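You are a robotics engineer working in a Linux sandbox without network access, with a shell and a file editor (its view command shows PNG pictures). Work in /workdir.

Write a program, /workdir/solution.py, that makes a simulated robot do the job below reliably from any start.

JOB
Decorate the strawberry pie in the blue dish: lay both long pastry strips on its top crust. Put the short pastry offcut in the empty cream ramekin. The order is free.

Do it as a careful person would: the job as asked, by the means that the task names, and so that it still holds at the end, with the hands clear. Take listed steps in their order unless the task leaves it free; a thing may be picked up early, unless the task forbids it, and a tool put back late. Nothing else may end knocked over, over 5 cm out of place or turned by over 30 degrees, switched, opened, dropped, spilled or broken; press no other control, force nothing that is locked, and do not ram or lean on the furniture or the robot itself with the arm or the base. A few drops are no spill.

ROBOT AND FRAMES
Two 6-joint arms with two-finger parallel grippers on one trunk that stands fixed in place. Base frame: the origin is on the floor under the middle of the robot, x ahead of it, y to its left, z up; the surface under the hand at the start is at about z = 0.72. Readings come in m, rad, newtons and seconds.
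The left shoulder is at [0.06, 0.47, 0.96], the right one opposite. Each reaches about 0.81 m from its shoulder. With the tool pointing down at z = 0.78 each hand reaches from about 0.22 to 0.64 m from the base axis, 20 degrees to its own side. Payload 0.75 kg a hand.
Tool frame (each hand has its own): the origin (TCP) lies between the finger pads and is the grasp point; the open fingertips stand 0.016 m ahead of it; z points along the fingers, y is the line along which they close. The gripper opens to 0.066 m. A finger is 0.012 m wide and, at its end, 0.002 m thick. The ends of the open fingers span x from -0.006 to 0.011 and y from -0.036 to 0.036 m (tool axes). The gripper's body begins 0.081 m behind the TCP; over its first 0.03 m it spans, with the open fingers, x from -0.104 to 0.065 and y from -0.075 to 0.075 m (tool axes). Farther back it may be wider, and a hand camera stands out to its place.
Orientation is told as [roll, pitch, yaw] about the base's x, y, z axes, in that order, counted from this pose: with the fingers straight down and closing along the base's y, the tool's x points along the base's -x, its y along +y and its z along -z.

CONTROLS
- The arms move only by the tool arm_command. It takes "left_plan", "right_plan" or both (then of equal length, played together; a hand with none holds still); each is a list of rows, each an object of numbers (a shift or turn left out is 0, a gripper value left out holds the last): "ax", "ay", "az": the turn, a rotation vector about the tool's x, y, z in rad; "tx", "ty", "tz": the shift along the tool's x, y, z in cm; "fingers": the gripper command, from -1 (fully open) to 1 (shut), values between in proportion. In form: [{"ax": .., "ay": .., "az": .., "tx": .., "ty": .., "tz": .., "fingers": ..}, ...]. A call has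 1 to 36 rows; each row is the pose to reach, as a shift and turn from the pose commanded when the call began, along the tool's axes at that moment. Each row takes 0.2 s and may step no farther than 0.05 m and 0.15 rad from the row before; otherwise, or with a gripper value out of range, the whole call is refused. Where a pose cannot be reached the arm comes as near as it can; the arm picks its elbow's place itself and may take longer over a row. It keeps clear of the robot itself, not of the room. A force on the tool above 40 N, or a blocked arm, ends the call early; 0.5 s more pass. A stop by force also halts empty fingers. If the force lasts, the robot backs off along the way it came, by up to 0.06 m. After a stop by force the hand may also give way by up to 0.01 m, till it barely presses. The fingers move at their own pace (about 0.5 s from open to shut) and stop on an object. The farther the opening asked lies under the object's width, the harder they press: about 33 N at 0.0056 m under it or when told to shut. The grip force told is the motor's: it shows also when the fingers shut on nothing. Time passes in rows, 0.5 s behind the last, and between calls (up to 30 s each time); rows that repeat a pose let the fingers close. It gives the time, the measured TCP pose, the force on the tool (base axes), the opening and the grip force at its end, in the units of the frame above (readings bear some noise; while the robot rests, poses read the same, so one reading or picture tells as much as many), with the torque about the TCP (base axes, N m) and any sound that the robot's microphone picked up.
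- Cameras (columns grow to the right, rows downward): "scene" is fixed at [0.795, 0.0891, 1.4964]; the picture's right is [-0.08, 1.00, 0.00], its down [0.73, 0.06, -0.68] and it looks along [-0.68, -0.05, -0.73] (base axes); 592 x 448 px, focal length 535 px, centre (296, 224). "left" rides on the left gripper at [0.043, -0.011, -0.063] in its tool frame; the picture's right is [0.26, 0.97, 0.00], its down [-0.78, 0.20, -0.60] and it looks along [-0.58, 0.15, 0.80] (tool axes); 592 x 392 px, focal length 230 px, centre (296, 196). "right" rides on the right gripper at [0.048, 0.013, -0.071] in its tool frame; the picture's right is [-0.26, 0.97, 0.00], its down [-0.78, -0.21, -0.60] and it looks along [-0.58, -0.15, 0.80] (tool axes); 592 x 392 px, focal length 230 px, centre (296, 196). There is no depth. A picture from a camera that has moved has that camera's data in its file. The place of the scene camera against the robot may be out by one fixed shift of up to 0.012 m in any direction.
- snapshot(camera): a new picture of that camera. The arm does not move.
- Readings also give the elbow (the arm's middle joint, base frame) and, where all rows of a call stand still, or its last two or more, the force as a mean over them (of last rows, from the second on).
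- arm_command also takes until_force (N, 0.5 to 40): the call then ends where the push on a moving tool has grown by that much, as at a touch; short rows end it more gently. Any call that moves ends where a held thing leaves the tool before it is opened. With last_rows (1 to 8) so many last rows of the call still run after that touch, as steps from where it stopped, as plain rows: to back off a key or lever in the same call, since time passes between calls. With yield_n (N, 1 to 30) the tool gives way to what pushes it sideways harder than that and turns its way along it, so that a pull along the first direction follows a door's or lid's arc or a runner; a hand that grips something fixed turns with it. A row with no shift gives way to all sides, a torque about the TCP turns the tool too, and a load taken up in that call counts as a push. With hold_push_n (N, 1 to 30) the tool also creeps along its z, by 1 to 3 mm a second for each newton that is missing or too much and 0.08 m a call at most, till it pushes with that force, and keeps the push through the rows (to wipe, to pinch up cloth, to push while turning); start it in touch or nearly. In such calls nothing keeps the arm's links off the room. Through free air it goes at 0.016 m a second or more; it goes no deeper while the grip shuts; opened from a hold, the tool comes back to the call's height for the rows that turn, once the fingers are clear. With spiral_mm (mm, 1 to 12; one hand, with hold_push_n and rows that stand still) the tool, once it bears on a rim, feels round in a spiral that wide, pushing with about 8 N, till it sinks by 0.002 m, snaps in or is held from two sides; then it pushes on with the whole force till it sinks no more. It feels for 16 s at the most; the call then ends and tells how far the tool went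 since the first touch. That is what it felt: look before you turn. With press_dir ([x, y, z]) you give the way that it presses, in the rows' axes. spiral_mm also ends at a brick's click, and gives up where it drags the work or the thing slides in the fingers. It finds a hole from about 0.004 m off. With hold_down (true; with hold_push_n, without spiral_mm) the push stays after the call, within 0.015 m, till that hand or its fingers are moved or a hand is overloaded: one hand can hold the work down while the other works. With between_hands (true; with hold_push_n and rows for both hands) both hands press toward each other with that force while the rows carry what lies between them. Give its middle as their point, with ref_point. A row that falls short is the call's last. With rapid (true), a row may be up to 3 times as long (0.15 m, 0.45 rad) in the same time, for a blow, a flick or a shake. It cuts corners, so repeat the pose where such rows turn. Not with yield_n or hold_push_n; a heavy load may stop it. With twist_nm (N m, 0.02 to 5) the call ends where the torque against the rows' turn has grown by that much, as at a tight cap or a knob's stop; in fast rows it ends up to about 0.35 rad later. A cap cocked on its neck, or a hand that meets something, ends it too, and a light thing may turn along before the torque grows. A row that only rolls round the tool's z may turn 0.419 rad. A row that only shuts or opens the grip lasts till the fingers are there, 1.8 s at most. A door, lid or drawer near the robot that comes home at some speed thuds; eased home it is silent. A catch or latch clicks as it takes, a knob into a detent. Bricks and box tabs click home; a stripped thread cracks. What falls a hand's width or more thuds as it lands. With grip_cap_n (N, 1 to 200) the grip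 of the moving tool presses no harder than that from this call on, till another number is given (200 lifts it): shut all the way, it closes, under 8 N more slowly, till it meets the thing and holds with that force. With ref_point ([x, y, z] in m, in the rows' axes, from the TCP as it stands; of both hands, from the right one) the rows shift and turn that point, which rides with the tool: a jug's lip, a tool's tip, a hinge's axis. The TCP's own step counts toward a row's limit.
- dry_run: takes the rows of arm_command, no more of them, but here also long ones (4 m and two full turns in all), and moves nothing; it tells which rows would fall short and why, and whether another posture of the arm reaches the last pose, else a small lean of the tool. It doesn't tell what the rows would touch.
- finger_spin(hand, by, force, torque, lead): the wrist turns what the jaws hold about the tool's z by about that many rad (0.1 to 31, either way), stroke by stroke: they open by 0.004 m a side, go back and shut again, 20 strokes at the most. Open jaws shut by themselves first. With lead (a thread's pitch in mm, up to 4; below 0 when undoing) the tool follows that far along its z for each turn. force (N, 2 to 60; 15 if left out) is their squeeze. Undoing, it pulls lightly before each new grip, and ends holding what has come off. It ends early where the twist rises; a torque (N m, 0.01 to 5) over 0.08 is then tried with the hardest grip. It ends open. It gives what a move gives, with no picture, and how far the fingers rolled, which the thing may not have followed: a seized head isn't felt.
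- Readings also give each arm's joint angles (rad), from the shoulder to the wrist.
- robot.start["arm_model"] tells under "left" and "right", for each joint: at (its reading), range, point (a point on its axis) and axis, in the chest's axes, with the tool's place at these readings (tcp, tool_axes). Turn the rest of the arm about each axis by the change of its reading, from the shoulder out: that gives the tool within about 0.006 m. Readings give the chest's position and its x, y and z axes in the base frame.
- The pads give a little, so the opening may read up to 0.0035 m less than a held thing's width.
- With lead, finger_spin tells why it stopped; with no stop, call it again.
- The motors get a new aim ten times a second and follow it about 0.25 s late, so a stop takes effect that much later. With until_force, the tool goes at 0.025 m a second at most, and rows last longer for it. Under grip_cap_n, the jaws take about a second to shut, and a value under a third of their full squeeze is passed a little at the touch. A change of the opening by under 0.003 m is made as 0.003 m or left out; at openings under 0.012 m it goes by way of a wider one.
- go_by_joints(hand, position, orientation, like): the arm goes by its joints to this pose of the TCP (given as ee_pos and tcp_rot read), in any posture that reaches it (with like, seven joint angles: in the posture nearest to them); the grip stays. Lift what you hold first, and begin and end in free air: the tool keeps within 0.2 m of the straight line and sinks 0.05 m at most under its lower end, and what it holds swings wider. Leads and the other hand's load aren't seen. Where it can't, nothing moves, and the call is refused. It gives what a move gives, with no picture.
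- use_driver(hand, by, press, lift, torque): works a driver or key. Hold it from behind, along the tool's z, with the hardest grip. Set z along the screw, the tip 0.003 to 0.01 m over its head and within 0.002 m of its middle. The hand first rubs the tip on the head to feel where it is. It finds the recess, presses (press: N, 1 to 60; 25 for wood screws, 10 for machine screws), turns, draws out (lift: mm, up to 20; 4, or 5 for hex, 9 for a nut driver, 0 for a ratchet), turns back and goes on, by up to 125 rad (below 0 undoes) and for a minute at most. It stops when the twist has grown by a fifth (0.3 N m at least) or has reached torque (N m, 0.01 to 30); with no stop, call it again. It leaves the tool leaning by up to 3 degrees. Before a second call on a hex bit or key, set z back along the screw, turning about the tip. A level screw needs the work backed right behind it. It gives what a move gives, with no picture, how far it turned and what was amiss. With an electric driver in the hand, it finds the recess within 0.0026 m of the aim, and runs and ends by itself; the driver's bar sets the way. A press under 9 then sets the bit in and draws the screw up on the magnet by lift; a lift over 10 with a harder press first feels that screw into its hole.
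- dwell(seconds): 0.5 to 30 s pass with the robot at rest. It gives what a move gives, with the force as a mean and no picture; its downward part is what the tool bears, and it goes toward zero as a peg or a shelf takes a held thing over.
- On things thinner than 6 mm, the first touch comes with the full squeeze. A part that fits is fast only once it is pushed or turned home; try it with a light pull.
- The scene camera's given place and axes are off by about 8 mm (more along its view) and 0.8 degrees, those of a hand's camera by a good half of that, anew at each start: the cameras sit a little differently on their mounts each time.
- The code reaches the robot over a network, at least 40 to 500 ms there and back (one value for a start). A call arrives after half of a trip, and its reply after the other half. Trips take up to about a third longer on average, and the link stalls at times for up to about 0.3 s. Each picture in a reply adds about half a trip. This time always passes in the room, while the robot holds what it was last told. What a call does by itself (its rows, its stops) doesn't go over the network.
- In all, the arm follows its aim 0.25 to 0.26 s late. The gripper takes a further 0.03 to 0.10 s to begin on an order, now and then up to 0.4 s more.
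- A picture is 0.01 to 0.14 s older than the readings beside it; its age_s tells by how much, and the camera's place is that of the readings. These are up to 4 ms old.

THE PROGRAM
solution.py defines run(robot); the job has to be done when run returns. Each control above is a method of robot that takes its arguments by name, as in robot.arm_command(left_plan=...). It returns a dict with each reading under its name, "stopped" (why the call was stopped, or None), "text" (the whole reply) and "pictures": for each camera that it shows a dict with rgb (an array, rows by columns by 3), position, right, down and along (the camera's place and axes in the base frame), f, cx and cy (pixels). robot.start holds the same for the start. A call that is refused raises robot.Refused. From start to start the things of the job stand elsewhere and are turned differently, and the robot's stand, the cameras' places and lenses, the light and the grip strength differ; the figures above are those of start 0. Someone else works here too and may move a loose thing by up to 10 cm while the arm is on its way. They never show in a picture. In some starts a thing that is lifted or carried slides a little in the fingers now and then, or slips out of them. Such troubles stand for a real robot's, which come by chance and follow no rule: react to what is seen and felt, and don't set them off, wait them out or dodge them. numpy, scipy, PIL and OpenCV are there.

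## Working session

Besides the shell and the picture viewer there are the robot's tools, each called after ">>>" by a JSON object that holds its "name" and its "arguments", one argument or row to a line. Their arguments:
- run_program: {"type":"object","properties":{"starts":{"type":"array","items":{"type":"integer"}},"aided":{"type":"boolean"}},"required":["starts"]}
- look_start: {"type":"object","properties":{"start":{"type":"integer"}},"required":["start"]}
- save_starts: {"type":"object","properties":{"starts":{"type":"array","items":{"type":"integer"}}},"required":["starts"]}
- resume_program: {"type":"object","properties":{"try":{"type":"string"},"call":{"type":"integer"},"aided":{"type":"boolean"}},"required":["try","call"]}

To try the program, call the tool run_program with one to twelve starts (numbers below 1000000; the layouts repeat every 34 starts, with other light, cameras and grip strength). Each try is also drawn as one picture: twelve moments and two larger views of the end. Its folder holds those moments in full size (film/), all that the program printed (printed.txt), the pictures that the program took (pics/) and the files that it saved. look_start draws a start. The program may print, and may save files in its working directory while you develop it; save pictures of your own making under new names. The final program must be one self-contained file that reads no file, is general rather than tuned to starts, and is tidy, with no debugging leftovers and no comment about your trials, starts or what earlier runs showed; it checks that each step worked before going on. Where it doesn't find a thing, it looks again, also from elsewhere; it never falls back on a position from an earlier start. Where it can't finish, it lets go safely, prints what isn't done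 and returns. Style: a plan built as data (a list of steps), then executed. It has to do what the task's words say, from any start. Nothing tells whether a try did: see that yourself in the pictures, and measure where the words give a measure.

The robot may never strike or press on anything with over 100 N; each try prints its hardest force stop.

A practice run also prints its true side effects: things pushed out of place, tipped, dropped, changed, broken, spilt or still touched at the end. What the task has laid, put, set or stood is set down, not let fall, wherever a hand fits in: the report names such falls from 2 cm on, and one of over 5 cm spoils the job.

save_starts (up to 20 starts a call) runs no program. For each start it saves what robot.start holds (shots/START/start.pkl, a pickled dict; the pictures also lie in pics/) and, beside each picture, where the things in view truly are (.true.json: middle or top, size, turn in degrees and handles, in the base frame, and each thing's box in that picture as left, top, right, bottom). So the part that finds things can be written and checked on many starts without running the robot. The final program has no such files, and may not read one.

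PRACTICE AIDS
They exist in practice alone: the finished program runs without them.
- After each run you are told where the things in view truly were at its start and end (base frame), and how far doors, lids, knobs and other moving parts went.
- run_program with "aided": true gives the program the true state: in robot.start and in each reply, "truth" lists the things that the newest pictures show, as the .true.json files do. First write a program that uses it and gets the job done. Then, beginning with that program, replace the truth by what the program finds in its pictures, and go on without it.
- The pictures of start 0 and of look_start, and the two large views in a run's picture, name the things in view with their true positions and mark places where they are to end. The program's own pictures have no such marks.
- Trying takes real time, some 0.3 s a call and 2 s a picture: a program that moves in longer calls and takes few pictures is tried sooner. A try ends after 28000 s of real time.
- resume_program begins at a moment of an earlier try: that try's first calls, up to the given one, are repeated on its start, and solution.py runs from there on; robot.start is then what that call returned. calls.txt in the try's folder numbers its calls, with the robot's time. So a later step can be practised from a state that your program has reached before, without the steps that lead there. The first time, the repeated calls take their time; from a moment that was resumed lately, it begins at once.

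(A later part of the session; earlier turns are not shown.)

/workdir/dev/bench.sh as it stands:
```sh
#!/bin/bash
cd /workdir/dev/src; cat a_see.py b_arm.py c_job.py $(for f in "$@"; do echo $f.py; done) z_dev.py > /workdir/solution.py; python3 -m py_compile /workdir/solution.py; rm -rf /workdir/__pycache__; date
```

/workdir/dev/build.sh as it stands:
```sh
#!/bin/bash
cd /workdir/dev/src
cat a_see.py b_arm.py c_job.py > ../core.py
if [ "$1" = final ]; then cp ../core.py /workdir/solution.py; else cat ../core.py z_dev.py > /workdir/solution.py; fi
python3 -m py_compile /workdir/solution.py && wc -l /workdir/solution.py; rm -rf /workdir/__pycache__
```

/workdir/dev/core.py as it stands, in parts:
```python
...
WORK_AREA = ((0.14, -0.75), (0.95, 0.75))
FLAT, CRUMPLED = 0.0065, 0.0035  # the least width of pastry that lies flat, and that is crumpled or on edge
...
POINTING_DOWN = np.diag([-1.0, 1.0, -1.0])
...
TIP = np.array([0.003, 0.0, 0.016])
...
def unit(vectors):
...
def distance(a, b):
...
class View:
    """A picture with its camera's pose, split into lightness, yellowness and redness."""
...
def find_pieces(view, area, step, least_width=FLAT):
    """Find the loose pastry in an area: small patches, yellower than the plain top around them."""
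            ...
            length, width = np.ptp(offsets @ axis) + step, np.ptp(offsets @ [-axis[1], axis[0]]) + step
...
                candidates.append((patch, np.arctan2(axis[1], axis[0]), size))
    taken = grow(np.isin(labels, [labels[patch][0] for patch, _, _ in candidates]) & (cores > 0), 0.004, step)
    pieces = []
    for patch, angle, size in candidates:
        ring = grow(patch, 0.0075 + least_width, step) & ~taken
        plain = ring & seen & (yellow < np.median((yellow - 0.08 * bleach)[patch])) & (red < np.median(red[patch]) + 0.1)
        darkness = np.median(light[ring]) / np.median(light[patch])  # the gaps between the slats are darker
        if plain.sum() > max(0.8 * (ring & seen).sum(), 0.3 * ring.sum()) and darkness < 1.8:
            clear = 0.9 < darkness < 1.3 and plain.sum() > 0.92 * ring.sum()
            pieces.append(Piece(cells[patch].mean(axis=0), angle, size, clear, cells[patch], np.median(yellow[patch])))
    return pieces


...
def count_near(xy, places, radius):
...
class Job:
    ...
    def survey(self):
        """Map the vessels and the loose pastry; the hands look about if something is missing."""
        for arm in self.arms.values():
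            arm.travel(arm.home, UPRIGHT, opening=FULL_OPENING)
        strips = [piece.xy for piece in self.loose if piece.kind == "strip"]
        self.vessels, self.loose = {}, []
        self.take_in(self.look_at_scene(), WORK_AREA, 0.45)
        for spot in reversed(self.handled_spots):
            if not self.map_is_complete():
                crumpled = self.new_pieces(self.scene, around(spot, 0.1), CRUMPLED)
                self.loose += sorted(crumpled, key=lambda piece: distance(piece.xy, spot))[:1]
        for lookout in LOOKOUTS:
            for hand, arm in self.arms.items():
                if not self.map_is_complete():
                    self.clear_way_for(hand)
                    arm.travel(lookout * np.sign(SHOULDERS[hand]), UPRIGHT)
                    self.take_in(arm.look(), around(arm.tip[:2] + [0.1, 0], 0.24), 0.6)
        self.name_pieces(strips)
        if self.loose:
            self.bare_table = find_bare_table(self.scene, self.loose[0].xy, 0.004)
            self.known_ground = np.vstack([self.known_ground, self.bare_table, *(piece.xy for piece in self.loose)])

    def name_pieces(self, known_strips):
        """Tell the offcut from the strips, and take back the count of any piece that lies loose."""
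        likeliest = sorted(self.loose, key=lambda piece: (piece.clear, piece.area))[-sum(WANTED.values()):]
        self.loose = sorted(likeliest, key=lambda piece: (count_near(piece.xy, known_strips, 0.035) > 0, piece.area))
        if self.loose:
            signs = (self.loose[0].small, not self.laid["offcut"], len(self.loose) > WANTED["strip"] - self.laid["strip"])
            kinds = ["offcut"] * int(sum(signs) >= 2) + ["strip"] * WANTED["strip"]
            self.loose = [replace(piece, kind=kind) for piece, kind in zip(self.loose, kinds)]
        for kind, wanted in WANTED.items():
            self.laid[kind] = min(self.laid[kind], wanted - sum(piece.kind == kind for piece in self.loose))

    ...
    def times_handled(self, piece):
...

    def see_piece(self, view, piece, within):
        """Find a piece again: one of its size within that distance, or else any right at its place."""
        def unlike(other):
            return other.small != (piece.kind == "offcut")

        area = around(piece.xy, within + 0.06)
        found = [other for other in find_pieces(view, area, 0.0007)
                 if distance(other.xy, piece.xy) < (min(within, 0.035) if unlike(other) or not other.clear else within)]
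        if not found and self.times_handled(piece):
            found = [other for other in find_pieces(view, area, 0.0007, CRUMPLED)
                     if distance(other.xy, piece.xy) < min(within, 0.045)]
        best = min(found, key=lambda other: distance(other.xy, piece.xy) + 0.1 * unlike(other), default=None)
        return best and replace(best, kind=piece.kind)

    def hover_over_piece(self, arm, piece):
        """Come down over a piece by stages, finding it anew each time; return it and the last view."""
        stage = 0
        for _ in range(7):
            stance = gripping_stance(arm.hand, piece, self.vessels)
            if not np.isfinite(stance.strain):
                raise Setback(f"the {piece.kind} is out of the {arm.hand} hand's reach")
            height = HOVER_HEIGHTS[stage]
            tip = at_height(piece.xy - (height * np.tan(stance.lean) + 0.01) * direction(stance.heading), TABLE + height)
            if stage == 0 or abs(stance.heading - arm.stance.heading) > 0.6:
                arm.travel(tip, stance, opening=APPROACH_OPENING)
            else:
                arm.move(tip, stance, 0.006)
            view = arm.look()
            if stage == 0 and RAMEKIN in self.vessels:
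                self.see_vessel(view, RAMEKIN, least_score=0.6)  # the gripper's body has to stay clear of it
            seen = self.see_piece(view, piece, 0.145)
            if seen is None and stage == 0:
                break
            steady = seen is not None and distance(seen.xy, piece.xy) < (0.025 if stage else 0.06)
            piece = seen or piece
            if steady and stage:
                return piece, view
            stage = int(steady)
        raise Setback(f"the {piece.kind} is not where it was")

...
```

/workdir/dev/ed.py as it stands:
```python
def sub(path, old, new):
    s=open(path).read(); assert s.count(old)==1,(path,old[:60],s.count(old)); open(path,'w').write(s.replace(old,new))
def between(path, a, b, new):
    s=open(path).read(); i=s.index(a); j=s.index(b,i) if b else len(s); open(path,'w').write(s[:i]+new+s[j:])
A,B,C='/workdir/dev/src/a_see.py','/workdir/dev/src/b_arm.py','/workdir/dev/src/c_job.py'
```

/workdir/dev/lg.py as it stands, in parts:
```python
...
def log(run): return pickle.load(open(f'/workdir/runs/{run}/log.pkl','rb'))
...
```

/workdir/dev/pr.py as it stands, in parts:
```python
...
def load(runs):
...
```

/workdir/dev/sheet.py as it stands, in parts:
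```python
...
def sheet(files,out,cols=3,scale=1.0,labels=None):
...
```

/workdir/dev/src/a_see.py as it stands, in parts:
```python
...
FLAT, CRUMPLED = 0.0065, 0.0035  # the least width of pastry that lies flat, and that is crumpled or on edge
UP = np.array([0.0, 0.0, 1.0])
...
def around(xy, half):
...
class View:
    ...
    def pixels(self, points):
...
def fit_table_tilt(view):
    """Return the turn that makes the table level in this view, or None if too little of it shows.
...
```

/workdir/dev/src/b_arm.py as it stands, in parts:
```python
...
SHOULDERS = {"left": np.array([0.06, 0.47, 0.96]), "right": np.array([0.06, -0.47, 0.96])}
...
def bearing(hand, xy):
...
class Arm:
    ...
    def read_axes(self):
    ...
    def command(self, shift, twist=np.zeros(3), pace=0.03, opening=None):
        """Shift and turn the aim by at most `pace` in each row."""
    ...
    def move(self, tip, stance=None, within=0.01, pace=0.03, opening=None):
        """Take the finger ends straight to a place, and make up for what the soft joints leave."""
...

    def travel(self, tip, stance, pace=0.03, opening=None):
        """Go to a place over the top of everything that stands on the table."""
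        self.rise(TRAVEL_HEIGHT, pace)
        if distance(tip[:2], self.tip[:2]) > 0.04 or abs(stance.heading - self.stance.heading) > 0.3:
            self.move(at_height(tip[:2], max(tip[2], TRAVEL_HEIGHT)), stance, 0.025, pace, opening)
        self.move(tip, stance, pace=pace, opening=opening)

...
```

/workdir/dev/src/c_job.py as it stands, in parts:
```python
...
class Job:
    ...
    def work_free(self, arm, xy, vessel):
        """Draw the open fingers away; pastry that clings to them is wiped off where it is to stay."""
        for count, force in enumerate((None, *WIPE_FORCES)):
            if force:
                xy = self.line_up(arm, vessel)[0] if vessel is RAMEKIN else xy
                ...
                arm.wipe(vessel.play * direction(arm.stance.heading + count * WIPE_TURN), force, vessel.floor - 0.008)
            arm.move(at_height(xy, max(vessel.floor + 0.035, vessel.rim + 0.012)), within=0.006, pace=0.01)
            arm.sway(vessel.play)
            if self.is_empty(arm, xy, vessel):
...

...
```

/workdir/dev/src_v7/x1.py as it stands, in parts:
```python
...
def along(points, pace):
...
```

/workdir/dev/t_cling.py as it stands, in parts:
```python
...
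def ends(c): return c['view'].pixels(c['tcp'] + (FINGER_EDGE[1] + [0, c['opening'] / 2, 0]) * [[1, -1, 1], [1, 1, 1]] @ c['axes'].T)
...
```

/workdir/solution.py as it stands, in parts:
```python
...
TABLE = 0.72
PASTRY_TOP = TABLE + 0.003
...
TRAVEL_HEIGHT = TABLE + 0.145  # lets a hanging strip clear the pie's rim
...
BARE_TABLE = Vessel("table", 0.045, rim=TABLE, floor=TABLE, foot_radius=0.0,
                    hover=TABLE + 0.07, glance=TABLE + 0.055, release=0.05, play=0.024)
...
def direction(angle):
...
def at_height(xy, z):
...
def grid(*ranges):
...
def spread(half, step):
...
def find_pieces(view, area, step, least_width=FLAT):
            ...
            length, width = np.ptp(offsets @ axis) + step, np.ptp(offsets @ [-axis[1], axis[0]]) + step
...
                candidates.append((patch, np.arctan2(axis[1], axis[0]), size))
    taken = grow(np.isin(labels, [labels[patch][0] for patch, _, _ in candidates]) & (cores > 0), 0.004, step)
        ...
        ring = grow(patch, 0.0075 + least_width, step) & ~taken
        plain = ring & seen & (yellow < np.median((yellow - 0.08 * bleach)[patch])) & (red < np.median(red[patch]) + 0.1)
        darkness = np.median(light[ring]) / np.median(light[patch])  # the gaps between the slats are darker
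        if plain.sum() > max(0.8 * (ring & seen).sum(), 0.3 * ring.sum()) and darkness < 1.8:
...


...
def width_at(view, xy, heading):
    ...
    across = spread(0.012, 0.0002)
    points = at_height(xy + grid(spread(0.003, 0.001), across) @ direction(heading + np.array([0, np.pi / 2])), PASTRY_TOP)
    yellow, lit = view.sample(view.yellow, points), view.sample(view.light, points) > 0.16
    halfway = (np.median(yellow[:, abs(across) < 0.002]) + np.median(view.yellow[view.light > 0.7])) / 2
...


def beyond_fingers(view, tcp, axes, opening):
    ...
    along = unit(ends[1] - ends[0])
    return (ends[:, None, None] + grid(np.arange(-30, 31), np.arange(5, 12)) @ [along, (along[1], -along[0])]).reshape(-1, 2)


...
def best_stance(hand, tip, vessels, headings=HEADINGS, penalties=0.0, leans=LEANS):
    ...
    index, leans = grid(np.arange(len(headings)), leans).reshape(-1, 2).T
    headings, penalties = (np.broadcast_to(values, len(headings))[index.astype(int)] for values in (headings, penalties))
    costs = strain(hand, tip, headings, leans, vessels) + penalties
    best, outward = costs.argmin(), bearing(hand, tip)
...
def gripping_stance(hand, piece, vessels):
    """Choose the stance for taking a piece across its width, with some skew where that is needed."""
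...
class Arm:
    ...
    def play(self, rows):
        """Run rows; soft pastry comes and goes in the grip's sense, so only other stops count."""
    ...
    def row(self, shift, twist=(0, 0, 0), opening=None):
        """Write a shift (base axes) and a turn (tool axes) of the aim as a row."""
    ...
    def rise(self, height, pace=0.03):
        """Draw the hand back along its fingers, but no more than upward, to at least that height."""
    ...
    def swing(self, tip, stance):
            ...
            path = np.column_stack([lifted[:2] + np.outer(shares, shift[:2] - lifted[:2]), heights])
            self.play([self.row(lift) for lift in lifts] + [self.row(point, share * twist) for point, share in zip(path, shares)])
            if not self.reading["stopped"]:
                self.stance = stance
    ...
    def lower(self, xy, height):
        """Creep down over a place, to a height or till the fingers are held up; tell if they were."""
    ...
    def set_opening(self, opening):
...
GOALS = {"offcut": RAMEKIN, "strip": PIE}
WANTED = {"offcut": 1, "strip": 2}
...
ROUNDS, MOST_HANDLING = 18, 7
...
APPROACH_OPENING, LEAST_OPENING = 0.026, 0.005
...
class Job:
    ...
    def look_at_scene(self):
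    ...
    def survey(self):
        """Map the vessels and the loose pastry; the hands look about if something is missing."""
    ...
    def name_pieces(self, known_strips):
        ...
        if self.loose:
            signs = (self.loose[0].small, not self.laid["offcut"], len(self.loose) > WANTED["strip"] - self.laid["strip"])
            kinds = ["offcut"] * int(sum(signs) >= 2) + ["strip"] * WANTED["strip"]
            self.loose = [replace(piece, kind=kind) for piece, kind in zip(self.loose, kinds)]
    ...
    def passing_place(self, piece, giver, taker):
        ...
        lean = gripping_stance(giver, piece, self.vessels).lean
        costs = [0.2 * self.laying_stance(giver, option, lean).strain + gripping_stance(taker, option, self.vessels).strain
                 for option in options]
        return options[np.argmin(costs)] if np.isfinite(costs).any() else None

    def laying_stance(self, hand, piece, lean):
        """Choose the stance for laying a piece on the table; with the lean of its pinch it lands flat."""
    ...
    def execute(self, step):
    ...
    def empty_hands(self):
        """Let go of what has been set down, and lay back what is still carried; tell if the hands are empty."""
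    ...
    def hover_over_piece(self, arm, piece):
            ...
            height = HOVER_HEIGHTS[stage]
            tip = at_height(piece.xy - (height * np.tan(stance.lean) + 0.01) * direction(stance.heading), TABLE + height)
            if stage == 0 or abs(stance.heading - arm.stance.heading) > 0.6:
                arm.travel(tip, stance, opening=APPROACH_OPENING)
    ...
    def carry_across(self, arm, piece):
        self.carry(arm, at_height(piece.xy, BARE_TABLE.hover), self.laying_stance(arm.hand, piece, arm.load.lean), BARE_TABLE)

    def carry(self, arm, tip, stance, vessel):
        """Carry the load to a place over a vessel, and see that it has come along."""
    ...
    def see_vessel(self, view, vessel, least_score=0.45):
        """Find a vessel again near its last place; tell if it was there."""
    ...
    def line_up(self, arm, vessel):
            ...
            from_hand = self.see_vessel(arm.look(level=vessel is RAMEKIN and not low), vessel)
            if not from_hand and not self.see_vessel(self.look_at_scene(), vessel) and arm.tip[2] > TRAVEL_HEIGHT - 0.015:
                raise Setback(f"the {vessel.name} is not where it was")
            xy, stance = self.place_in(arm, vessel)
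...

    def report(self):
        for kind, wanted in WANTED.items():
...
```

```bash
cd /workdir; python3 - <<'E'
import sys; sys.path.insert(0,'dev')
from ed import *
sub(A,'''            if 2.5 * least_width < length < 0.045 + 10 * least_width and width < 0.05 and least_width < size / length < 0.026:
''','''            longest = 0.045 + 10 * least_width  # what is narrower and longer is a gap between slats
            if 2.5 * least_width < length < longest and width < 0.05 and least_width < size / length < 0.026:
''')
sub(A,'''        plain = ring & seen & (yellow < np.median((yellow - 0.08 * bleach)[patch])) & (red < np.median(red[patch]) + 0.1)
''','''        paler = yellow < np.median((yellow - 0.08 * bleach)[patch])
        plain = ring & seen & paler & (red < np.median(red[patch]) + 0.1)
''')
sub(A,'''    points = at_height(xy + grid(spread(0.003, 0.001), across) @ direction(heading + np.array([0, np.pi / 2])), PASTRY_TOP)
''','''    frame = direction(heading + np.array([0, np.pi / 2]))
    points = at_height(xy + grid(spread(0.003, 0.001), across) @ frame, PASTRY_TOP)
''')
sub(A,'''    return (ends[:, None, None] + grid(np.arange(-30, 31), np.arange(5, 12)) @ [along, (along[1], -along[0])]).reshape(-1, 2)
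''','''    band = grid(np.arange(-30, 31), np.arange(5, 12)) @ [along, (along[1], -along[0])]
    return (ends[:, None, None] + band).reshape(-1, 2)
''')
sub(B,'''    headings, penalties = (np.broadcast_to(values, len(headings))[index.astype(int)] for values in (headings, penalties))
''','''    penalties = np.broadcast_to(penalties, len(headings))[index.astype(int)]
    headings = np.asarray(headings)[index.astype(int)]
''')
sub(B,'''            self.play([self.row(lift) for lift in lifts] + [self.row(point, share * twist) for point, share in zip(path, shares)])
''','''            rows = [self.row(point, share * twist) for point, share in zip(path, shares)]
            self.play([self.row(lift) for lift in lifts] + rows)
''')
sub(C,'''            signs = (self.loose[0].small, not self.laid["offcut"], len(self.loose) > WANTED["strip"] - self.laid["strip"])
''','''            strips_to_lay = WANTED["strip"] - self.laid["strip"]
            signs = (self.loose[0].small, not self.laid["offcut"], len(self.loose) > strips_to_lay)
''')
sub(C,'''        costs = [0.2 * self.laying_stance(giver, option, lean).strain + gripping_stance(taker, option, self.vessels).strain
                 for option in options]
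''','''        costs = [0.2 * self.laying_stance(giver, option, lean).strain
                 + gripping_stance(taker, option, self.vessels).strain for option in options]
''')
sub(C,'''            tip = at_height(piece.xy - (height * np.tan(stance.lean) + 0.01) * direction(stance.heading), TABLE + height)
''','''            back = height * np.tan(stance.lean) + 0.01
            tip = at_height(piece.xy - back * direction(stance.heading), TABLE + height)
''')
sub(C,'''        self.carry(arm, at_height(piece.xy, BARE_TABLE.hover), self.laying_stance(arm.hand, piece, arm.load.lean), BARE_TABLE)
''','''        stance = self.laying_stance(arm.hand, piece, arm.load.lean)
        self.carry(arm, at_height(piece.xy, BARE_TABLE.hover), stance, BARE_TABLE)
''')
sub(C,'''            if not from_hand and not self.see_vessel(self.look_at_scene(), vessel) and arm.tip[2] > TRAVEL_HEIGHT - 0.015:
''','''            seen = from_hand or self.see_vessel(self.look_at_scene(), vessel)
            if not seen and arm.tip[2] > TRAVEL_HEIGHT - 0.015:
''')
between(C,'    def report(self):',None,'''    # ---- ending

    def withdraw(self):
        """Leave the hands clear; what they still carry is set down where they are."""
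        for arm in self.arms.values():
            try:
                if arm.load and not arm.load.resting_place:
                    arm.lower(arm.tip[:2], TABLE + 0.01)
                    arm.set_opening(APPROACH_OPENING)
                arm.rise(TRAVEL_HEIGHT)
            except (Setback, self.robot.Refused) as setback:
                print(f"Setback: {setback}.")

    def report(self):
        for kind, wanted in WANTED.items():
            missing = wanted - self.laid[kind]
            if missing:
                print(f"Not done: {missing} of {wanted} {kind}(s) not seen to lie at the {GOALS[kind].name}.")


def run(robot):
    job = Job(robot)
    for rounds_left in reversed(range(ROUNDS + 1)):
        try:
            job.survey()
            plan = job.plan() if rounds_left else []
            if not plan:
                break
            for step in plan:
                job.execute(step)
        except (Setback, robot.Refused) as setback:
            print(f"Setback: {setback}.")
            if not job.empty_hands():
                break
    job.withdraw()
    job.report()
''')
E
dev/build.sh final; awk 'length>120{print FILENAME": "FNR": "length}' solution.py; python3 dev/plans.py 4 13 0 8 10 2>&1 | cut -c1-200; cp -r dev/src dev/src_v8
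```

```text
1180 /workdir/solution.py
4 sL18 sL22 oL42 oR18 ; 13 sL16 sL22 oL42 oR16 ; 0 oR2 sL2 sL2 ; 8 oR2 sR2 sR2 ; 10 sL42 sL50/10 ; 
```

>>> {"name": "run_program", "arguments": {
  "starts": [200,201,202,203,204,205,206,207,208,209,210,211],
  "aided": false
}}

```text
start 200: the program ran to its end; ended at 229 s after 183 calls; force stops 0; side effects: none; picture: runs/069_start200/film.png
truly, at the start (base frame, m): pastry offcut middle [0.379, -0.07, 0.722]; ramekin middle [0.242, -0.174, 0.743], turned -41.0 degrees; pastry strip middle [0.349, 0.028, 0.722]; strawberry pie middle [0.372, 0.337, 0.753]; pastry strip middle [0.449, 0.035, 0.722]; pie dish middle [0.372, 0.334, 0.751], turned 0.0 degrees; baking sheet middle [0.39, 0.33, 0.729], turned 0.0 degrees
truly, at the end (base frame, m): pastry offcut middle [0.234, -0.17, 0.73]; ramekin middle [0.242, -0.174, 0.743], turned -41.0 degrees; pastry strip middle [0.421, 0.338, 0.781]; strawberry pie middle [0.372, 0.337, 0.753]; pastry strip middle [0.337, 0.307, 0.778]; pie dish middle [0.372, 0.334, 0.751], turned 0.0 degrees; baking sheet middle [0.39, 0.33, 0.729], turned 0.0 degrees

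start 201: the program ran to its end; ended at 205 s after 171 calls; force stops 0; side effects: none; picture: runs/069_start201/film.png
truly, at the start (base frame, m): pastry offcut middle [0.379, -0.02, 0.722]; ramekin middle [0.313, -0.121, 0.743], turned -2.0 degrees; pastry strip middle [0.349, 0.078, 0.722]; strawberry pie middle [0.372, 0.387, 0.753]; pastry strip middle [0.449, 0.085, 0.722]; pie dish middle [0.372, 0.384, 0.751], turned 0.0 degrees; baking sheet middle [0.39, 0.38, 0.729], turned 0.0 degrees
truly, at the end (base frame, m): pastry offcut middle [0.386, -0.181, 0.73]; ramekin middle [0.383, -0.183, 0.743], turned 0.0 degrees; pastry strip middle [0.325, 0.361, 0.781]; strawberry pie middle [0.372, 0.387, 0.753]; pastry strip middle [0.42, 0.395, 0.778]; pie dish middle [0.372, 0.384, 0.751], turned 0.0 degrees; baking sheet middle [0.39, 0.38, 0.729], turned 0.0 degrees

start 202: the program ran to its end; ended at 177 s after 159 calls; force stops 0; side effects: none; picture: runs/069_start202/film.png
truly, at the start (base frame, m): pastry offcut middle [0.379, -0.02, 0.722]; ramekin middle [0.263, -0.229, 0.743], turned -124.0 degrees; pastry strip middle [0.349, 0.078, 0.722]; strawberry pie middle [0.372, 0.387, 0.753]; pastry strip middle [0.449, 0.085, 0.722]; pie dish middle [0.372, 0.384, 0.751], turned 0.0 degrees; baking sheet middle [0.39, 0.38, 0.729], turned 0.0 degrees
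truly, at the end (base frame, m): pastry offcut middle [0.252, -0.248, 0.73]; ramekin middle [0.263, -0.229, 0.743], turned -124.0 degrees; pastry strip middle [0.346, 0.362, 0.782]; strawberry pie middle [0.372, 0.387, 0.753]; pastry strip middle [0.4, 0.4, 0.778]; pie dish middle [0.372, 0.384, 0.751], turned 0.0 degrees; baking sheet middle [0.39, 0.38, 0.729], turned 0.0 degrees

start 203: the program ran to its end; ended at 179 s after 158 calls; force stops 0; side effects: none; picture: runs/069_start203/film.png
truly, at the start (base frame, m): pastry offcut middle [0.379, -0.07, 0.722]; ramekin middle [0.393, -0.28, 0.743], turned -176.0 degrees; pastry strip middle [0.349, 0.028, 0.722]; strawberry pie middle [0.372, 0.337, 0.753]; pastry strip middle [0.449, 0.035, 0.722]; pie dish middle [0.372, 0.334, 0.751], turned 0.0 degrees; baking sheet middle [0.39, 0.33, 0.729], turned 0.0 degrees
truly, at the end (base frame, m): pastry offcut middle [0.391, -0.285, 0.73]; ramekin middle [0.392, -0.28, 0.743], turned -175.0 degrees; pastry strip middle [0.413, 0.35, 0.782]; strawberry pie middle [0.372, 0.337, 0.753]; pastry strip middle [0.335, 0.309, 0.778]; pie dish middle [0.372, 0.334, 0.751], turned 0.0 degrees; baking sheet middle [0.39, 0.33, 0.729], turned 0.0 degrees

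start 204: the program ran to its end; ended at 216 s after 190 calls; force stops 0; side effects: none; picture: runs/069_start204/film.png
truly, at the start (base frame, m): pastry offcut middle [0.379, -0.07, 0.722]; ramekin middle [0.255, -0.263, 0.743], turned -52.0 degrees; pastry strip middle [0.349, 0.028, 0.722]; strawberry pie middle [0.372, 0.337, 0.753]; pastry strip middle [0.449, 0.035, 0.722]; pie dish middle [0.372, 0.334, 0.751], turned 0.0 degrees; baking sheet middle [0.39, 0.33, 0.729], turned 0.0 degrees
truly, at the end (base frame, m): pastry offcut middle [0.252, -0.268, 0.731]; ramekin middle [0.256, -0.261, 0.743], turned -51.0 degrees; pastry strip middle [0.343, 0.306, 0.782]; strawberry pie middle [0.372, 0.337, 0.753]; pastry strip middle [0.41, 0.343, 0.779]; pie dish middle [0.372, 0.334, 0.751], turned 0.0 degrees; baking sheet middle [0.39, 0.33, 0.729], turned 0.0 degrees
Setback: the offcut is not where it was.
Setback: the offcut is not where it was.

start 205: the program ran to its end; ended at 187 s after 155 calls; force stops 0; side effects: none; picture: runs/069_start205/film.png
truly, at the start (base frame, m): pastry offcut middle [0.379, -0.07, 0.722]; ramekin middle [0.327, -0.271, 0.743], turned -156.0 degrees; pastry strip middle [0.349, 0.028, 0.722]; strawberry pie middle [0.372, 0.337, 0.753]; pastry strip middle [0.449, 0.035, 0.722]; pie dish middle [0.372, 0.334, 0.751], turned 0.0 degrees; baking sheet middle [0.39, 0.33, 0.729], turned 0.0 degrees
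truly, at the end (base frame, m): pastry offcut middle [0.351, -0.201, 0.73]; ramekin middle [0.35, -0.2, 0.743], turned -157.0 degrees; pastry strip middle [0.347, 0.31, 0.782]; strawberry pie middle [0.372, 0.337, 0.753]; pastry strip middle [0.419, 0.339, 0.778]; pie dish middle [0.372, 0.334, 0.751], turned 0.0 degrees; baking sheet middle [0.39, 0.33, 0.729], turned 0.0 degrees

start 206: the program ran to its end; ended at 183 s after 159 calls; force stops 0; side effects: none; picture: runs/069_start206/film.png
truly, at the start (base frame, m): pastry offcut middle [0.379, -0.07, 0.722]; ramekin middle [0.354, -0.291, 0.743], turned -179.0 degrees; pastry strip middle [0.349, 0.028, 0.722]; strawberry pie middle [0.372, 0.337, 0.753]; pastry strip middle [0.449, 0.035, 0.722]; pie dish middle [0.372, 0.334, 0.751], turned 0.0 degrees; baking sheet middle [0.39, 0.33, 0.729], turned 0.0 degrees
truly, at the end (base frame, m): pastry offcut middle [0.351, -0.292, 0.73]; ramekin middle [0.354, -0.291, 0.743], turned -179.0 degrees; pastry strip middle [0.325, 0.311, 0.781]; strawberry pie middle [0.372, 0.337, 0.753]; pastry strip middle [0.408, 0.343, 0.78]; pie dish middle [0.372, 0.334, 0.751], turned 0.0 degrees; baking sheet middle [0.39, 0.33, 0.729], turned 0.0 degrees

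start 207: the program ran to its end; ended at 271 s after 208 calls; force stops 0; side effects: none; picture: runs/069_start207/film.png
truly, at the start (base frame, m): pastry offcut middle [0.379, -0.07, 0.722]; ramekin middle [0.28, -0.134, 0.743], turned 69.0 degrees; pastry strip middle [0.349, 0.028, 0.722]; strawberry pie middle [0.372, 0.337, 0.753]; pastry strip middle [0.449, 0.035, 0.722]; pie dish middle [0.372, 0.334, 0.751], turned 0.0 degrees; baking sheet middle [0.39, 0.33, 0.729], turned 0.0 degrees
truly, at the end (base frame, m): pastry offcut middle [0.28, -0.141, 0.73]; ramekin middle [0.28, -0.134, 0.743], turned 69.0 degrees; pastry strip middle [0.325, 0.3, 0.78]; strawberry pie middle [0.372, 0.337, 0.753]; pastry strip middle [0.412, 0.341, 0.779]; pie dish middle [0.372, 0.334, 0.751], turned 0.0 degrees; baking sheet middle [0.39, 0.33, 0.729], turned 0.0 degrees
Setback: the strip did not come up.

start 208: the program ran to its end; ended at 381 s after 318 calls; force stops 0; side effects: none; picture: runs/069_start208/film.png
truly, at the start (base frame, m): pastry offcut middle [0.671, 0.077, 0.722]; ramekin middle [0.615, -0.098, 0.743], turned 6.0 degrees; pastry strip middle [0.581, 0.125, 0.722]; strawberry pie middle [0.378, 0.36, 0.753]; pastry strip middle [0.646, 0.201, 0.722]; pie dish middle [0.38, 0.358, 0.751], turned 45.0 degrees; baking sheet middle [0.396, 0.368, 0.729], turned 45.0 degrees
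truly, at the end (base frame, m): pastry offcut middle [0.615, -0.115, 0.734]; ramekin middle [0.585, -0.113, 0.743], turned 5.0 degrees; pastry strip middle [0.359, 0.328, 0.782]; strawberry pie middle [0.378, 0.36, 0.753]; pastry strip middle [0.434, 0.405, 0.78]; pie dish middle [0.38, 0.358, 0.751], turned 45.0 degrees; baking sheet middle [0.396, 0.368, 0.729], turned 45.0 degrees
Setback: the offcut is not where it was.
Setback: the offcut does not show at the ramekin.
Not done: 1 of 1 offcut(s) not seen to lie at the ramekin.

start 209: the program ran to its end; ended at 376 s after 293 calls; force stops 0; side effects: none; picture: runs/069_start209/film.png
truly, at the start (base frame, m): pastry offcut middle [0.379, -0.02, 0.722]; ramekin middle [0.329, -0.122, 0.743], turned -89.0 degrees; pastry strip middle [0.349, 0.078, 0.722]; strawberry pie middle [0.372, 0.387, 0.753]; pastry strip middle [0.449, 0.085, 0.722]; pie dish middle [0.372, 0.384, 0.751], turned 0.0 degrees; baking sheet middle [0.39, 0.38, 0.729], turned 0.0 degrees
truly, at the end (base frame, m): pastry offcut middle [0.348, 0.354, 0.78]; ramekin middle [0.316, -0.131, 0.743], turned -88.0 degrees; pastry strip middle [0.421, 0.383, 0.781]; strawberry pie middle [0.372, 0.387, 0.753]; pastry strip middle [0.325, -0.148, 0.733]; pie dish middle [0.372, 0.384, 0.751], turned 0.0 degrees; baking sheet middle [0.39, 0.38, 0.729], turned 0.0 degrees
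Setback: the strip is not where it was.
Setback: the strip is not where it was.
Setback: the strip did not come up.

start 210: the program ran to its end; ended at 331 s after 263 calls; force stops 0; side effects: none; picture: runs/069_start210/film.png
truly, at the start (base frame, m): pastry offcut middle [0.671, 0.077, 0.722]; ramekin middle [0.684, -0.159, 0.743], turned 76.0 degrees; pastry strip middle [0.581, 0.125, 0.722]; strawberry pie middle [0.378, 0.36, 0.753]; pastry strip middle [0.646, 0.201, 0.722]; pie dish middle [0.38, 0.358, 0.751], turned 45.0 degrees; baking sheet middle [0.396, 0.368, 0.729], turned 45.0 degrees
truly, at the end (base frame, m): pastry offcut middle [0.676, -0.147, 0.734]; ramekin middle [0.662, -0.169, 0.743], turned 72.0 degrees; pastry strip middle [0.36, 0.334, 0.783]; strawberry pie middle [0.378, 0.36, 0.753]; pastry strip middle [0.46, 0.381, 0.777]; pie dish middle [0.38, 0.358, 0.751], turned 45.0 degrees; baking sheet middle [0.396, 0.368, 0.729], turned 45.0 degrees
Setback: the strip does not show at the pie.
Setback: the offcut does not show at the ramekin.
Not done: 1 of 1 offcut(s) not seen to lie at the ramekin.
Not done: 1 of 2 strip(s) not seen to lie at the pie.

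start 211: the program ran to its end; ended at 189 s after 159 calls; force stops 0; side effects: none; picture: runs/069_start211/film.png
truly, at the start (base frame, m): pastry offcut middle [0.379, -0.07, 0.722]; ramekin middle [0.258, -0.24, 0.743], turned 50.0 degrees; pastry strip middle [0.349, 0.028, 0.722]; strawberry pie middle [0.372, 0.337, 0.753]; pastry strip middle [0.449, 0.035, 0.722]; pie dish middle [0.372, 0.334, 0.751], turned 0.0 degrees; baking sheet middle [0.39, 0.33, 0.729], turned 0.0 degrees
truly, at the end (base frame, m): pastry offcut middle [0.296, -0.335, 0.73]; ramekin middle [0.297, -0.328, 0.743], turned 49.0 degrees; pastry strip middle [0.345, 0.312, 0.782]; strawberry pie middle [0.372, 0.337, 0.753]; pastry strip middle [0.415, 0.336, 0.78]; pie dish middle [0.372, 0.334, 0.751], turned 0.0 degrees; baking sheet middle [0.39, 0.33, 0.729], turned 0.0 degrees
```

```bash
cd /workdir; ls runs/069_start209/pics | head -8; cat runs/069_start209/pics/000_scene.json | head -c 600; echo; head -5 runs/069_start209/calls.txt | cut -c1-200; cat > dev/pp.py <<'E'
import sys,glob,json,os; sys.path.insert(0,'/workdir/dev')
from core import *
from sheet import sheet
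def pics(run,cam='*'):
    out=[]
    for f in sorted(glob.glob(f'/workdir/runs/{run}/pics/*_{cam}.png')):
        j=f[:-4]+'.json'
        if not os.path.exists(j): j=glob.glob(f'/workdir/runs/{run}/pics/000_scene.json')[0]
        p=json.load(open(j)); p['rgb']=cv2.imread(f)[...,::-1].copy(); out.append((os.path.basename(f)[:-4],p))
    return out
E
python3 - <<'E'
import sys; sys.path.insert(0,'/workdir/dev')
from pp import *
for n,p in pics('069_start209','scene'):
    v=View(p); print(n,[(np.round(q.xy,3).tolist(),round(q.area*1e6),bool(q.clear)) for q in find_pieces(v,WORK_AREA,0.001)])
E
```

```text
000_left.json
000_left.png
000_right.json
000_right.png
000_scene.json
000_scene.png
002_scene.json
002_scene.png
{"position": [0.5852, 0.4427, 1.5493], "right": [-0.8057, 0.5924, 0.0], "down": [0.4845, 0.659, -0.5753], "along": [-0.3408, -0.4635, -0.8179], "f": 437.1, "cx": 296.0, "cy": 224.0, "age_s": 0.031}
1 1.3 s arm_command
2 1.5 s snapshot
3 4.9 s arm_command
4 8.5 s arm_command
5 9.6 s arm_command
000_scene [([0.36, 0.076], 1185, True), ([0.389, -0.023], 451, True), ([0.459, 0.077], 1114, True)]
002_scene [([0.36, 0.076], 1184, True), ([0.389, -0.023], 460, True), ([0.459, 0.077], 1120, True)]
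036_scene [([0.359, 0.077], 1179, True), ([0.46, 0.079], 1078, True)]
061_scene [([0.359, 0.076], 1176, True), ([0.389, -0.023], 456, True)]
157_scene [([0.358, 0.093], 585, False), ([0.389, -0.023], 456, True)]
173_scene [([0.389, -0.023], 451, True), ([0.438, 0.266], 516, False)]
197_scene [([0.389, -0.023], 457, True)]
206_scene [([0.389, -0.023], 452, True)]
216_scene [([0.389, -0.023], 468, True)]
242_scene []
264_scene [([0.246, 0.394], 380, False), ([0.284, 0.285], 787, False), ([0.371, -0.035], 342, True)]
275_scene [([0.371, -0.035], 344, True)]
294_scene []
301_scene []
325_scene []
328_scene []
```

```bash
cd /workdir; python3 - <<'E'
import sys; sys.path.insert(0,'/workdir/dev')
from pp import *
P=[(n,p) for n,p in pics('069_start209') if 1<int(n[:3])<245]
print([n for n,p in P])
sel=[x for x in P if int(x[0][:3])<=40 or 155<=int(x[0][:3])<=218]
sheet([p['rgb'][:392,:,::-1] if 'scene' not in n else p['rgb'][56:,:,::-1] for n,p in sel],'dev/view/a.png',6,0.5,[n for n,p in sel])
E
```

```text
['002_scene', '007_right', '014_right', '016_right', '019_right', '036_scene', '044_right', '052_right', '061_scene', '062_right', '064_right', '087_right', '089_right', '092_right', '094_right', '117_right', '119_right', '122_right', '125_right', '126_right', '134_left', '141_left', '143_left', '147_left', '157_scene', '164_left', '173_scene', '174_left', '191_left', '193_left', '197_scene', '200_left', '206_scene', '210_left', '216_scene', '220_left', '227_left', '230_left', '242_scene']
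```

View /workdir/dev/view/a.png

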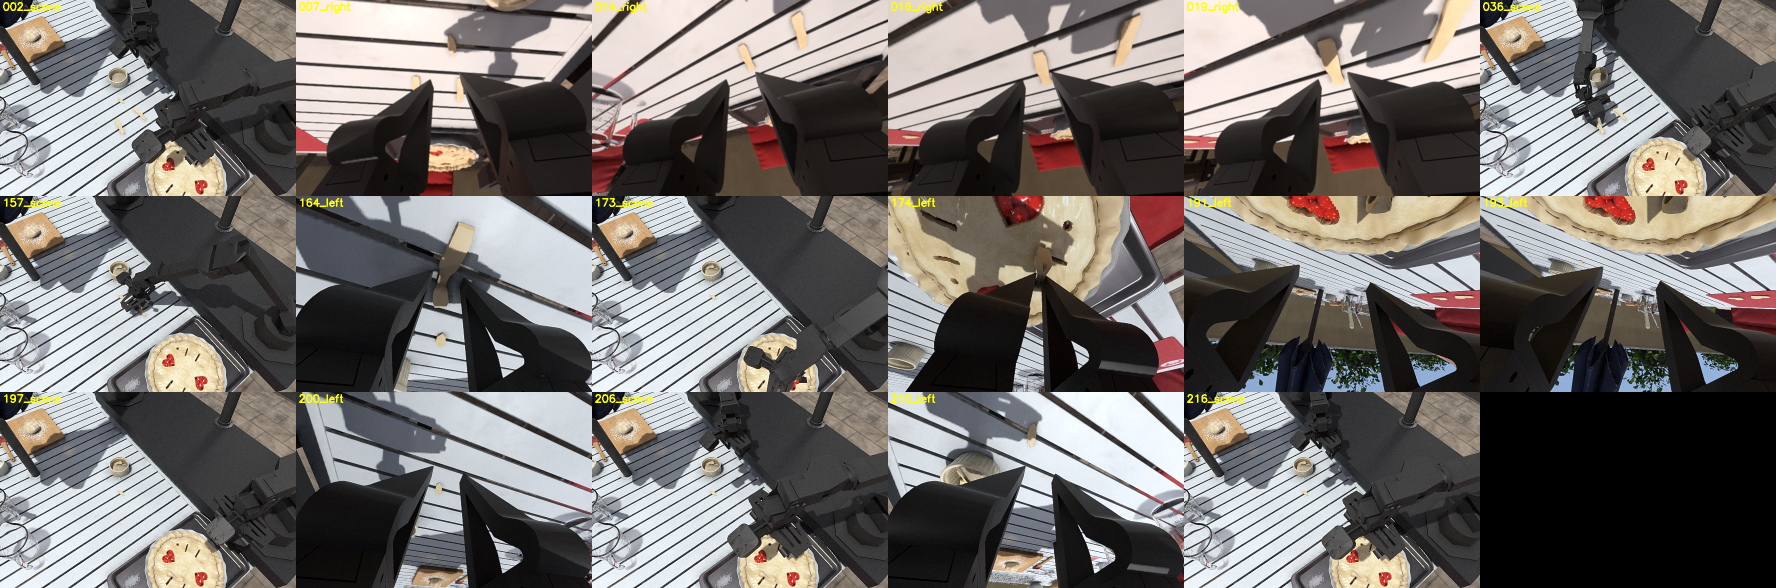

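```bash
cd /workdir; python3 - <<'E'
import sys; sys.path.insert(0,'/workdir/dev')
from pp import *
print([n for n,p in pics('069_start204')][:30])
ims=[];labs=[]
for run,names in (('069_start209',['007_right','200_left','210_left']),('069_start204',None)):
    P=[(n,p) for n,p in pics(run) if 'scene' not in n and n[:3]!='000']
    P=[x for x in P if x[0] in names] if names else P[:1]+[x for x in P if 'right' in x[0]][1:3]
    for n,p in P:
        v=View(p); t=fit_table_tilt(v)
        F=find_pieces(v,around([0.38,-0.04],0.2),0.0007); G=find_pieces(v,around([0.38,-0.04],0.2),0.0007,CRUMPLED)
        print(run[-3:],n,[(np.round(q.xy,3).tolist(),round(q.area*1e6),bool(q.clear)) for q in F],'|',[(np.round(q.xy,3).tolist(),round(q.area*1e6),bool(q.clear)) for q in G])
        u,w=v.pixels(np.array([0.379,-0.02 if '209' in run else -0.07,0.722])).astype(int); u=np.clip(u,70,520); w=np.clip(w,70,320)
        ims.append(cv2.resize(p['rgb'][w-70:w+70,u-70:u+70,::-1],(280,280))); labs.append(run[-3:]+' '+n)
        ims.append(cv2.resize(cv2.cvtColor(np.clip((v.yellow+0.1)*500,0,255).astype(np.uint8),cv2.COLOR_GRAY2BGR)[w-70:w+70,u-70:u+70],(280,280))); labs.append('')
sheet(ims,'dev/view/a.png',6,1,labs)
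E
```

```text
['000_left', '000_right', '000_scene', '002_scene', '007_right', '014_scene', '019_left', '021_left', '023_left', '031_scene', '039_left', '047_scene', '048_left', '063_left', '066_left', '071_scene', '074_left', '077_left', '080_left', '090_scene', '098_left', '106_scene', '107_left', '123_left', '126_left', '130_scene', '133_right', '140_scene', '145_right', '148_right']
209 007_right [([0.315, -0.081], 423, False), ([0.361, 0.064], 888, True), ([0.452, 0.044], 487, False)] | [([0.315, -0.081], 456, False), ([0.361, 0.064], 891, True), ([0.452, 0.045], 494, True)]
209 200_left [([0.37, -0.203], 551, False), ([0.382, -0.018], 398, True)] | [([0.37, -0.202], 587, False), ([0.382, -0.018], 407, True)]
209 210_left [] | [([0.372, -0.018], 516, True)]
204 007_right [([0.345, 0.04], 1154, True)] | [([0.345, 0.04], 1160, True), ([0.378, -0.061], 367, False)]
204 133_right [] | []
204 145_right [([0.38, -0.06], 380, False)] | [([0.38, -0.061], 390, False)]
```

View /workdir/dev/view/a.png

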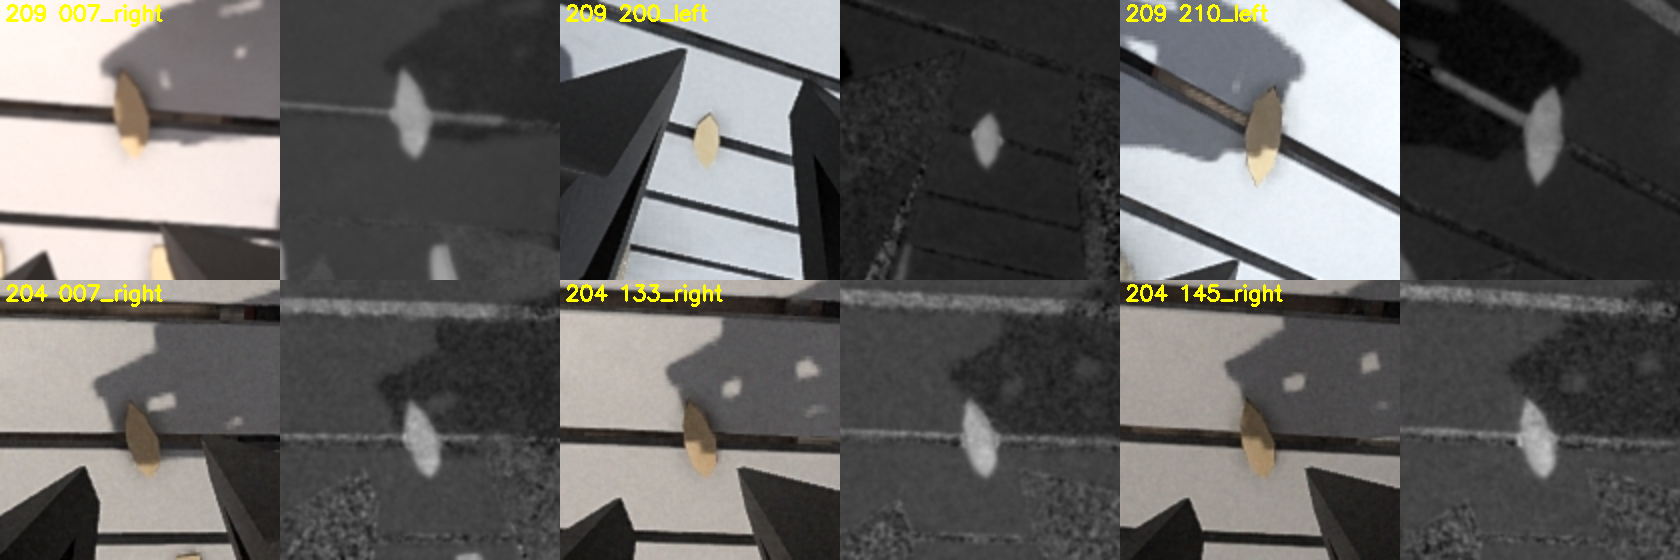

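```bash
cd /workdir; python3 - <<'E'
import sys; sys.path.insert(0,'dev')
from ed import *
sub(A,'''        darkness = np.median(light[ring]) / np.median(light[patch])  # the gaps between the slats are darker
        if plain.sum() > max(0.8 * (ring & seen).sum(), 0.3 * ring.sum()) and darkness < 1.8:
''','''        darkness = np.median(light[ring]) / np.median(light[patch])
        in_gap = least_width < FLAT and darkness > 1.8
        if plain.sum() > max(0.8 * (ring & seen).sum(), 0.3 * ring.sum()) and not in_gap:
''')
between(C,'    def see_piece(','    def hover_over_piece(','''    def see_piece(self, view, piece, within):
        """Find a piece again: one of its size within that distance, or else a doubtful one right at its place."""
        neighbours = [each.xy for each in self.loose if distance(each.xy, piece.xy) > 0.04]

        def unlike(other):
            return other.small != (piece.kind == "offcut")

        def could_be(other, doubtful):
            off = distance(other.xy, piece.xy)
            too_big = piece.kind == "offcut" and other.area > 850e-6
            near_enough = off < (min(within, 0.04) if doubtful or unlike(other) or not other.clear else within)
            return near_enough and not too_big and not count_near(other.xy, neighbours, min(off, 0.06))

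        area = around(piece.xy, within + 0.06)
        found = [other for other in find_pieces(view, area, 0.0007) if could_be(other, False)]
        if not found and self.times_handled(piece):
            found = [other for other in find_pieces(view, area, 0.0007, CRUMPLED) if could_be(other, True)]
        best = min(found, key=lambda other: distance(other.xy, piece.xy) + 0.1 * unlike(other), default=None)
        return best and replace(best, kind=piece.kind)

''')
sub(C,'''        strips = [piece.xy for piece in self.loose if piece.kind == "strip"]
''','''        earlier = {kind: [piece.xy for piece in self.loose if piece.kind == kind] for kind in WANTED}
''')
sub(C,'self.name_pieces(strips)','self.name_pieces(earlier)')
between(C,'    def name_pieces(','        for kind, wanted in WANTED.items():\n            self.laid[kind] = min','''    def name_pieces(self, earlier):
        """Tell the offcut from the strips, and take back the count of any piece that lies loose."""
        def was_offcut(piece):
            return count_near(piece.xy, earlier["offcut"], 0.035) - count_near(piece.xy, earlier["strip"], 0.035)

        likeliest = sorted(self.loose, key=lambda piece: (piece.clear, piece.area))[-sum(WANTED.values()):]
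        self.loose = sorted(likeliest, key=lambda piece: piece.area - 400e-6 * was_offcut(piece))
        if self.loose:
            first, strips_to_lay = self.loose[0], WANTED["strip"] - self.laid["strip"]
            signs = (first.small, was_offcut(first), not self.laid["offcut"], len(self.loose) > strips_to_lay)
            kinds = ["offcut"] * int(sum(signs) >= 2) + ["strip"] * WANTED["strip"]
            self.loose = [replace(piece, kind=kind) for piece, kind in zip(self.loose, kinds)]
''')
E
dev/build.sh >/dev/null; python3 - <<'E'
import sys; sys.path.insert(0,'dev')
from lg import *
from core import *
for run in ('067_start142','068_start149'):
    L=log(run); on=False; last=None
    for i,(n,k,r) in enumerate(L):
        if not k or 'lay_in_goal' not in k['tag'] and 'empty_hands' not in k['tag']: continue
        if n=='snapshot' and k['camera']=='right':
            T=[t for t in r.get('truth',[]) if t['name']=='ramekin']
            if T: last=np.array(T[0]['centre'][:2]); print(i,'ramekin',last)
        elif 'right_plan' in k and last is not None:
            A=Rotation.from_euler('xyz',r['right_tcp_rot']).as_matrix()@POINTING_DOWN; tip=np.array(r['right_ee_pos'])+A@TIP; h=unit(A[:2,2])
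            if tip[2]<0.785: print(' ',i,k['tag'].split('/')[-2][:5],'ahead %.0f side %.0f z %.0f lean %.0f'%(1000*(tip[:2]-last)@h,1000*np.cross(np.r_[h,0],np.r_[tip[:2]-last,0])[2],1000*(tip[2]-TABLE),np.degrees(np.arccos(-A[2,2]))),np.round(r['right_wrist_force']).astype(int))
E
```

```text
209 ramekin [ 0.684 -0.159]
  210 move ahead 9 side 8 z 58 lean 39 [-22 -11   5]
211 ramekin [ 0.684 -0.159]
212 ramekin [ 0.684 -0.159]
  213 lower ahead 12 side 10 z 48 lean 39 [-25 -14   3]
  214 lower ahead 12 side 11 z 39 lean 38 [-25 -13   5]
  215 lower ahead 11 side 11 z 28 lean 37 [-26 -13   6]
  216 lower ahead 11 side 11 z 20 lean 37 [-25 -14   6]
  217 lower ahead 11 side 11 z 18 lean 36 [-17 -10   6]
  218 lower ahead 11 side 12 z 16 lean 36 [-25 -14   6]
  219 set_o ahead 14 side 12 z 19 lean 37 [-9 -6  7]
  220 move ahead 2 side 12 z 24 lean 37 [26 14 -9]
  221 move ahead 10 side 12 z 54 lean 40 [15  9 -9]
  222 sway ahead 10 side 9 z 61 lean 40 [28 14 -8]
227 ramekin [ 0.671 -0.165]
229 ramekin [ 0.671 -0.165]
  230 move ahead 17 side 7 z 41 lean 37 [-2 -1 -8]
232 ramekin [ 0.671 -0.165]
  233 move ahead 12 side 12 z 64 lean 36 [20 11 -6]
  234 move ahead 9 side 11 z 62 lean 35 [-5 -3 -3]
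235 ramekin [ 0.671 -0.165]
236 ramekin [ 0.671 -0.165]
222 ramekin [ 0.647 -0.142]
  223 move ahead 2 side -1 z 59 lean 30 [-23 -10   5]
224 ramekin [ 0.647 -0.142]
  225 move ahead 18 side -6 z 62 lean 34 [-8 -3  5]
226 ramekin [ 0.647 -0.142]
227 ramekin [ 0.647 -0.142]
  228 lower ahead 18 side -8 z 49 lean 34 [-25 -12   4]
  229 lower ahead 19 side -8 z 39 lean 33 [-28 -14   4]
  230 lower ahead 19 side -9 z 29 lean 32 [-28 -14   6]
  231 lower ahead 19 side -9 z 20 lean 31 [-29 -13   6]
  232 lower ahead 19 side -9 z 18 lean 31 [-27 -14   6]
  233 lower ahead 20 side -9 z 17 lean 31 [-27 -14   6]
  234 lower ahead 21 side -9 z 17 lean 31 [-27 -14   8]
  235 lower ahead 22 side -9 z 17 lean 31 [-16  -8   9]
  236 set_o ahead 23 side -7 z 18 lean 31 [14  7  1]
```

```bash
cd /workdir; python3 - <<'E'
import sys; sys.path.insert(0,'dev')
from ed import *
sub(C,'''            arm.move(at_height(xy, max(vessel.floor + 0.035, vessel.rim + 0.012)), within=0.006, pace=0.01)
''','''            arm.lift_clear(at_height(xy, max(vessel.floor + 0.035, vessel.rim + 0.012)))
''')
sub(B,'''    def travel(self,''','''    def lift_clear(self, tip):
        """Rise a little, to a place. A leaning hand first turns about the shoulder, or its wrist would swing back."""
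        if self.stance.lean > 0.3:
            outward, offset = direction(bearing(self.hand, self.tip)), self.tcp - SHOULDERS[self.hand]
            twist = 0.7 * (tip[2] - self.tip[2]) / (offset[:2] @ outward) * np.cross(at_height(outward, 0.0), UP)
            self.command(np.cross(twist, offset), self.read_axes.T @ twist, pace=0.01)
        self.move(tip, within=0.006, pace=0.01)

    def travel(self,''')
E
dev/build.sh >/dev/null; dev/bench.sh probe
```

```text
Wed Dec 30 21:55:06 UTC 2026
```

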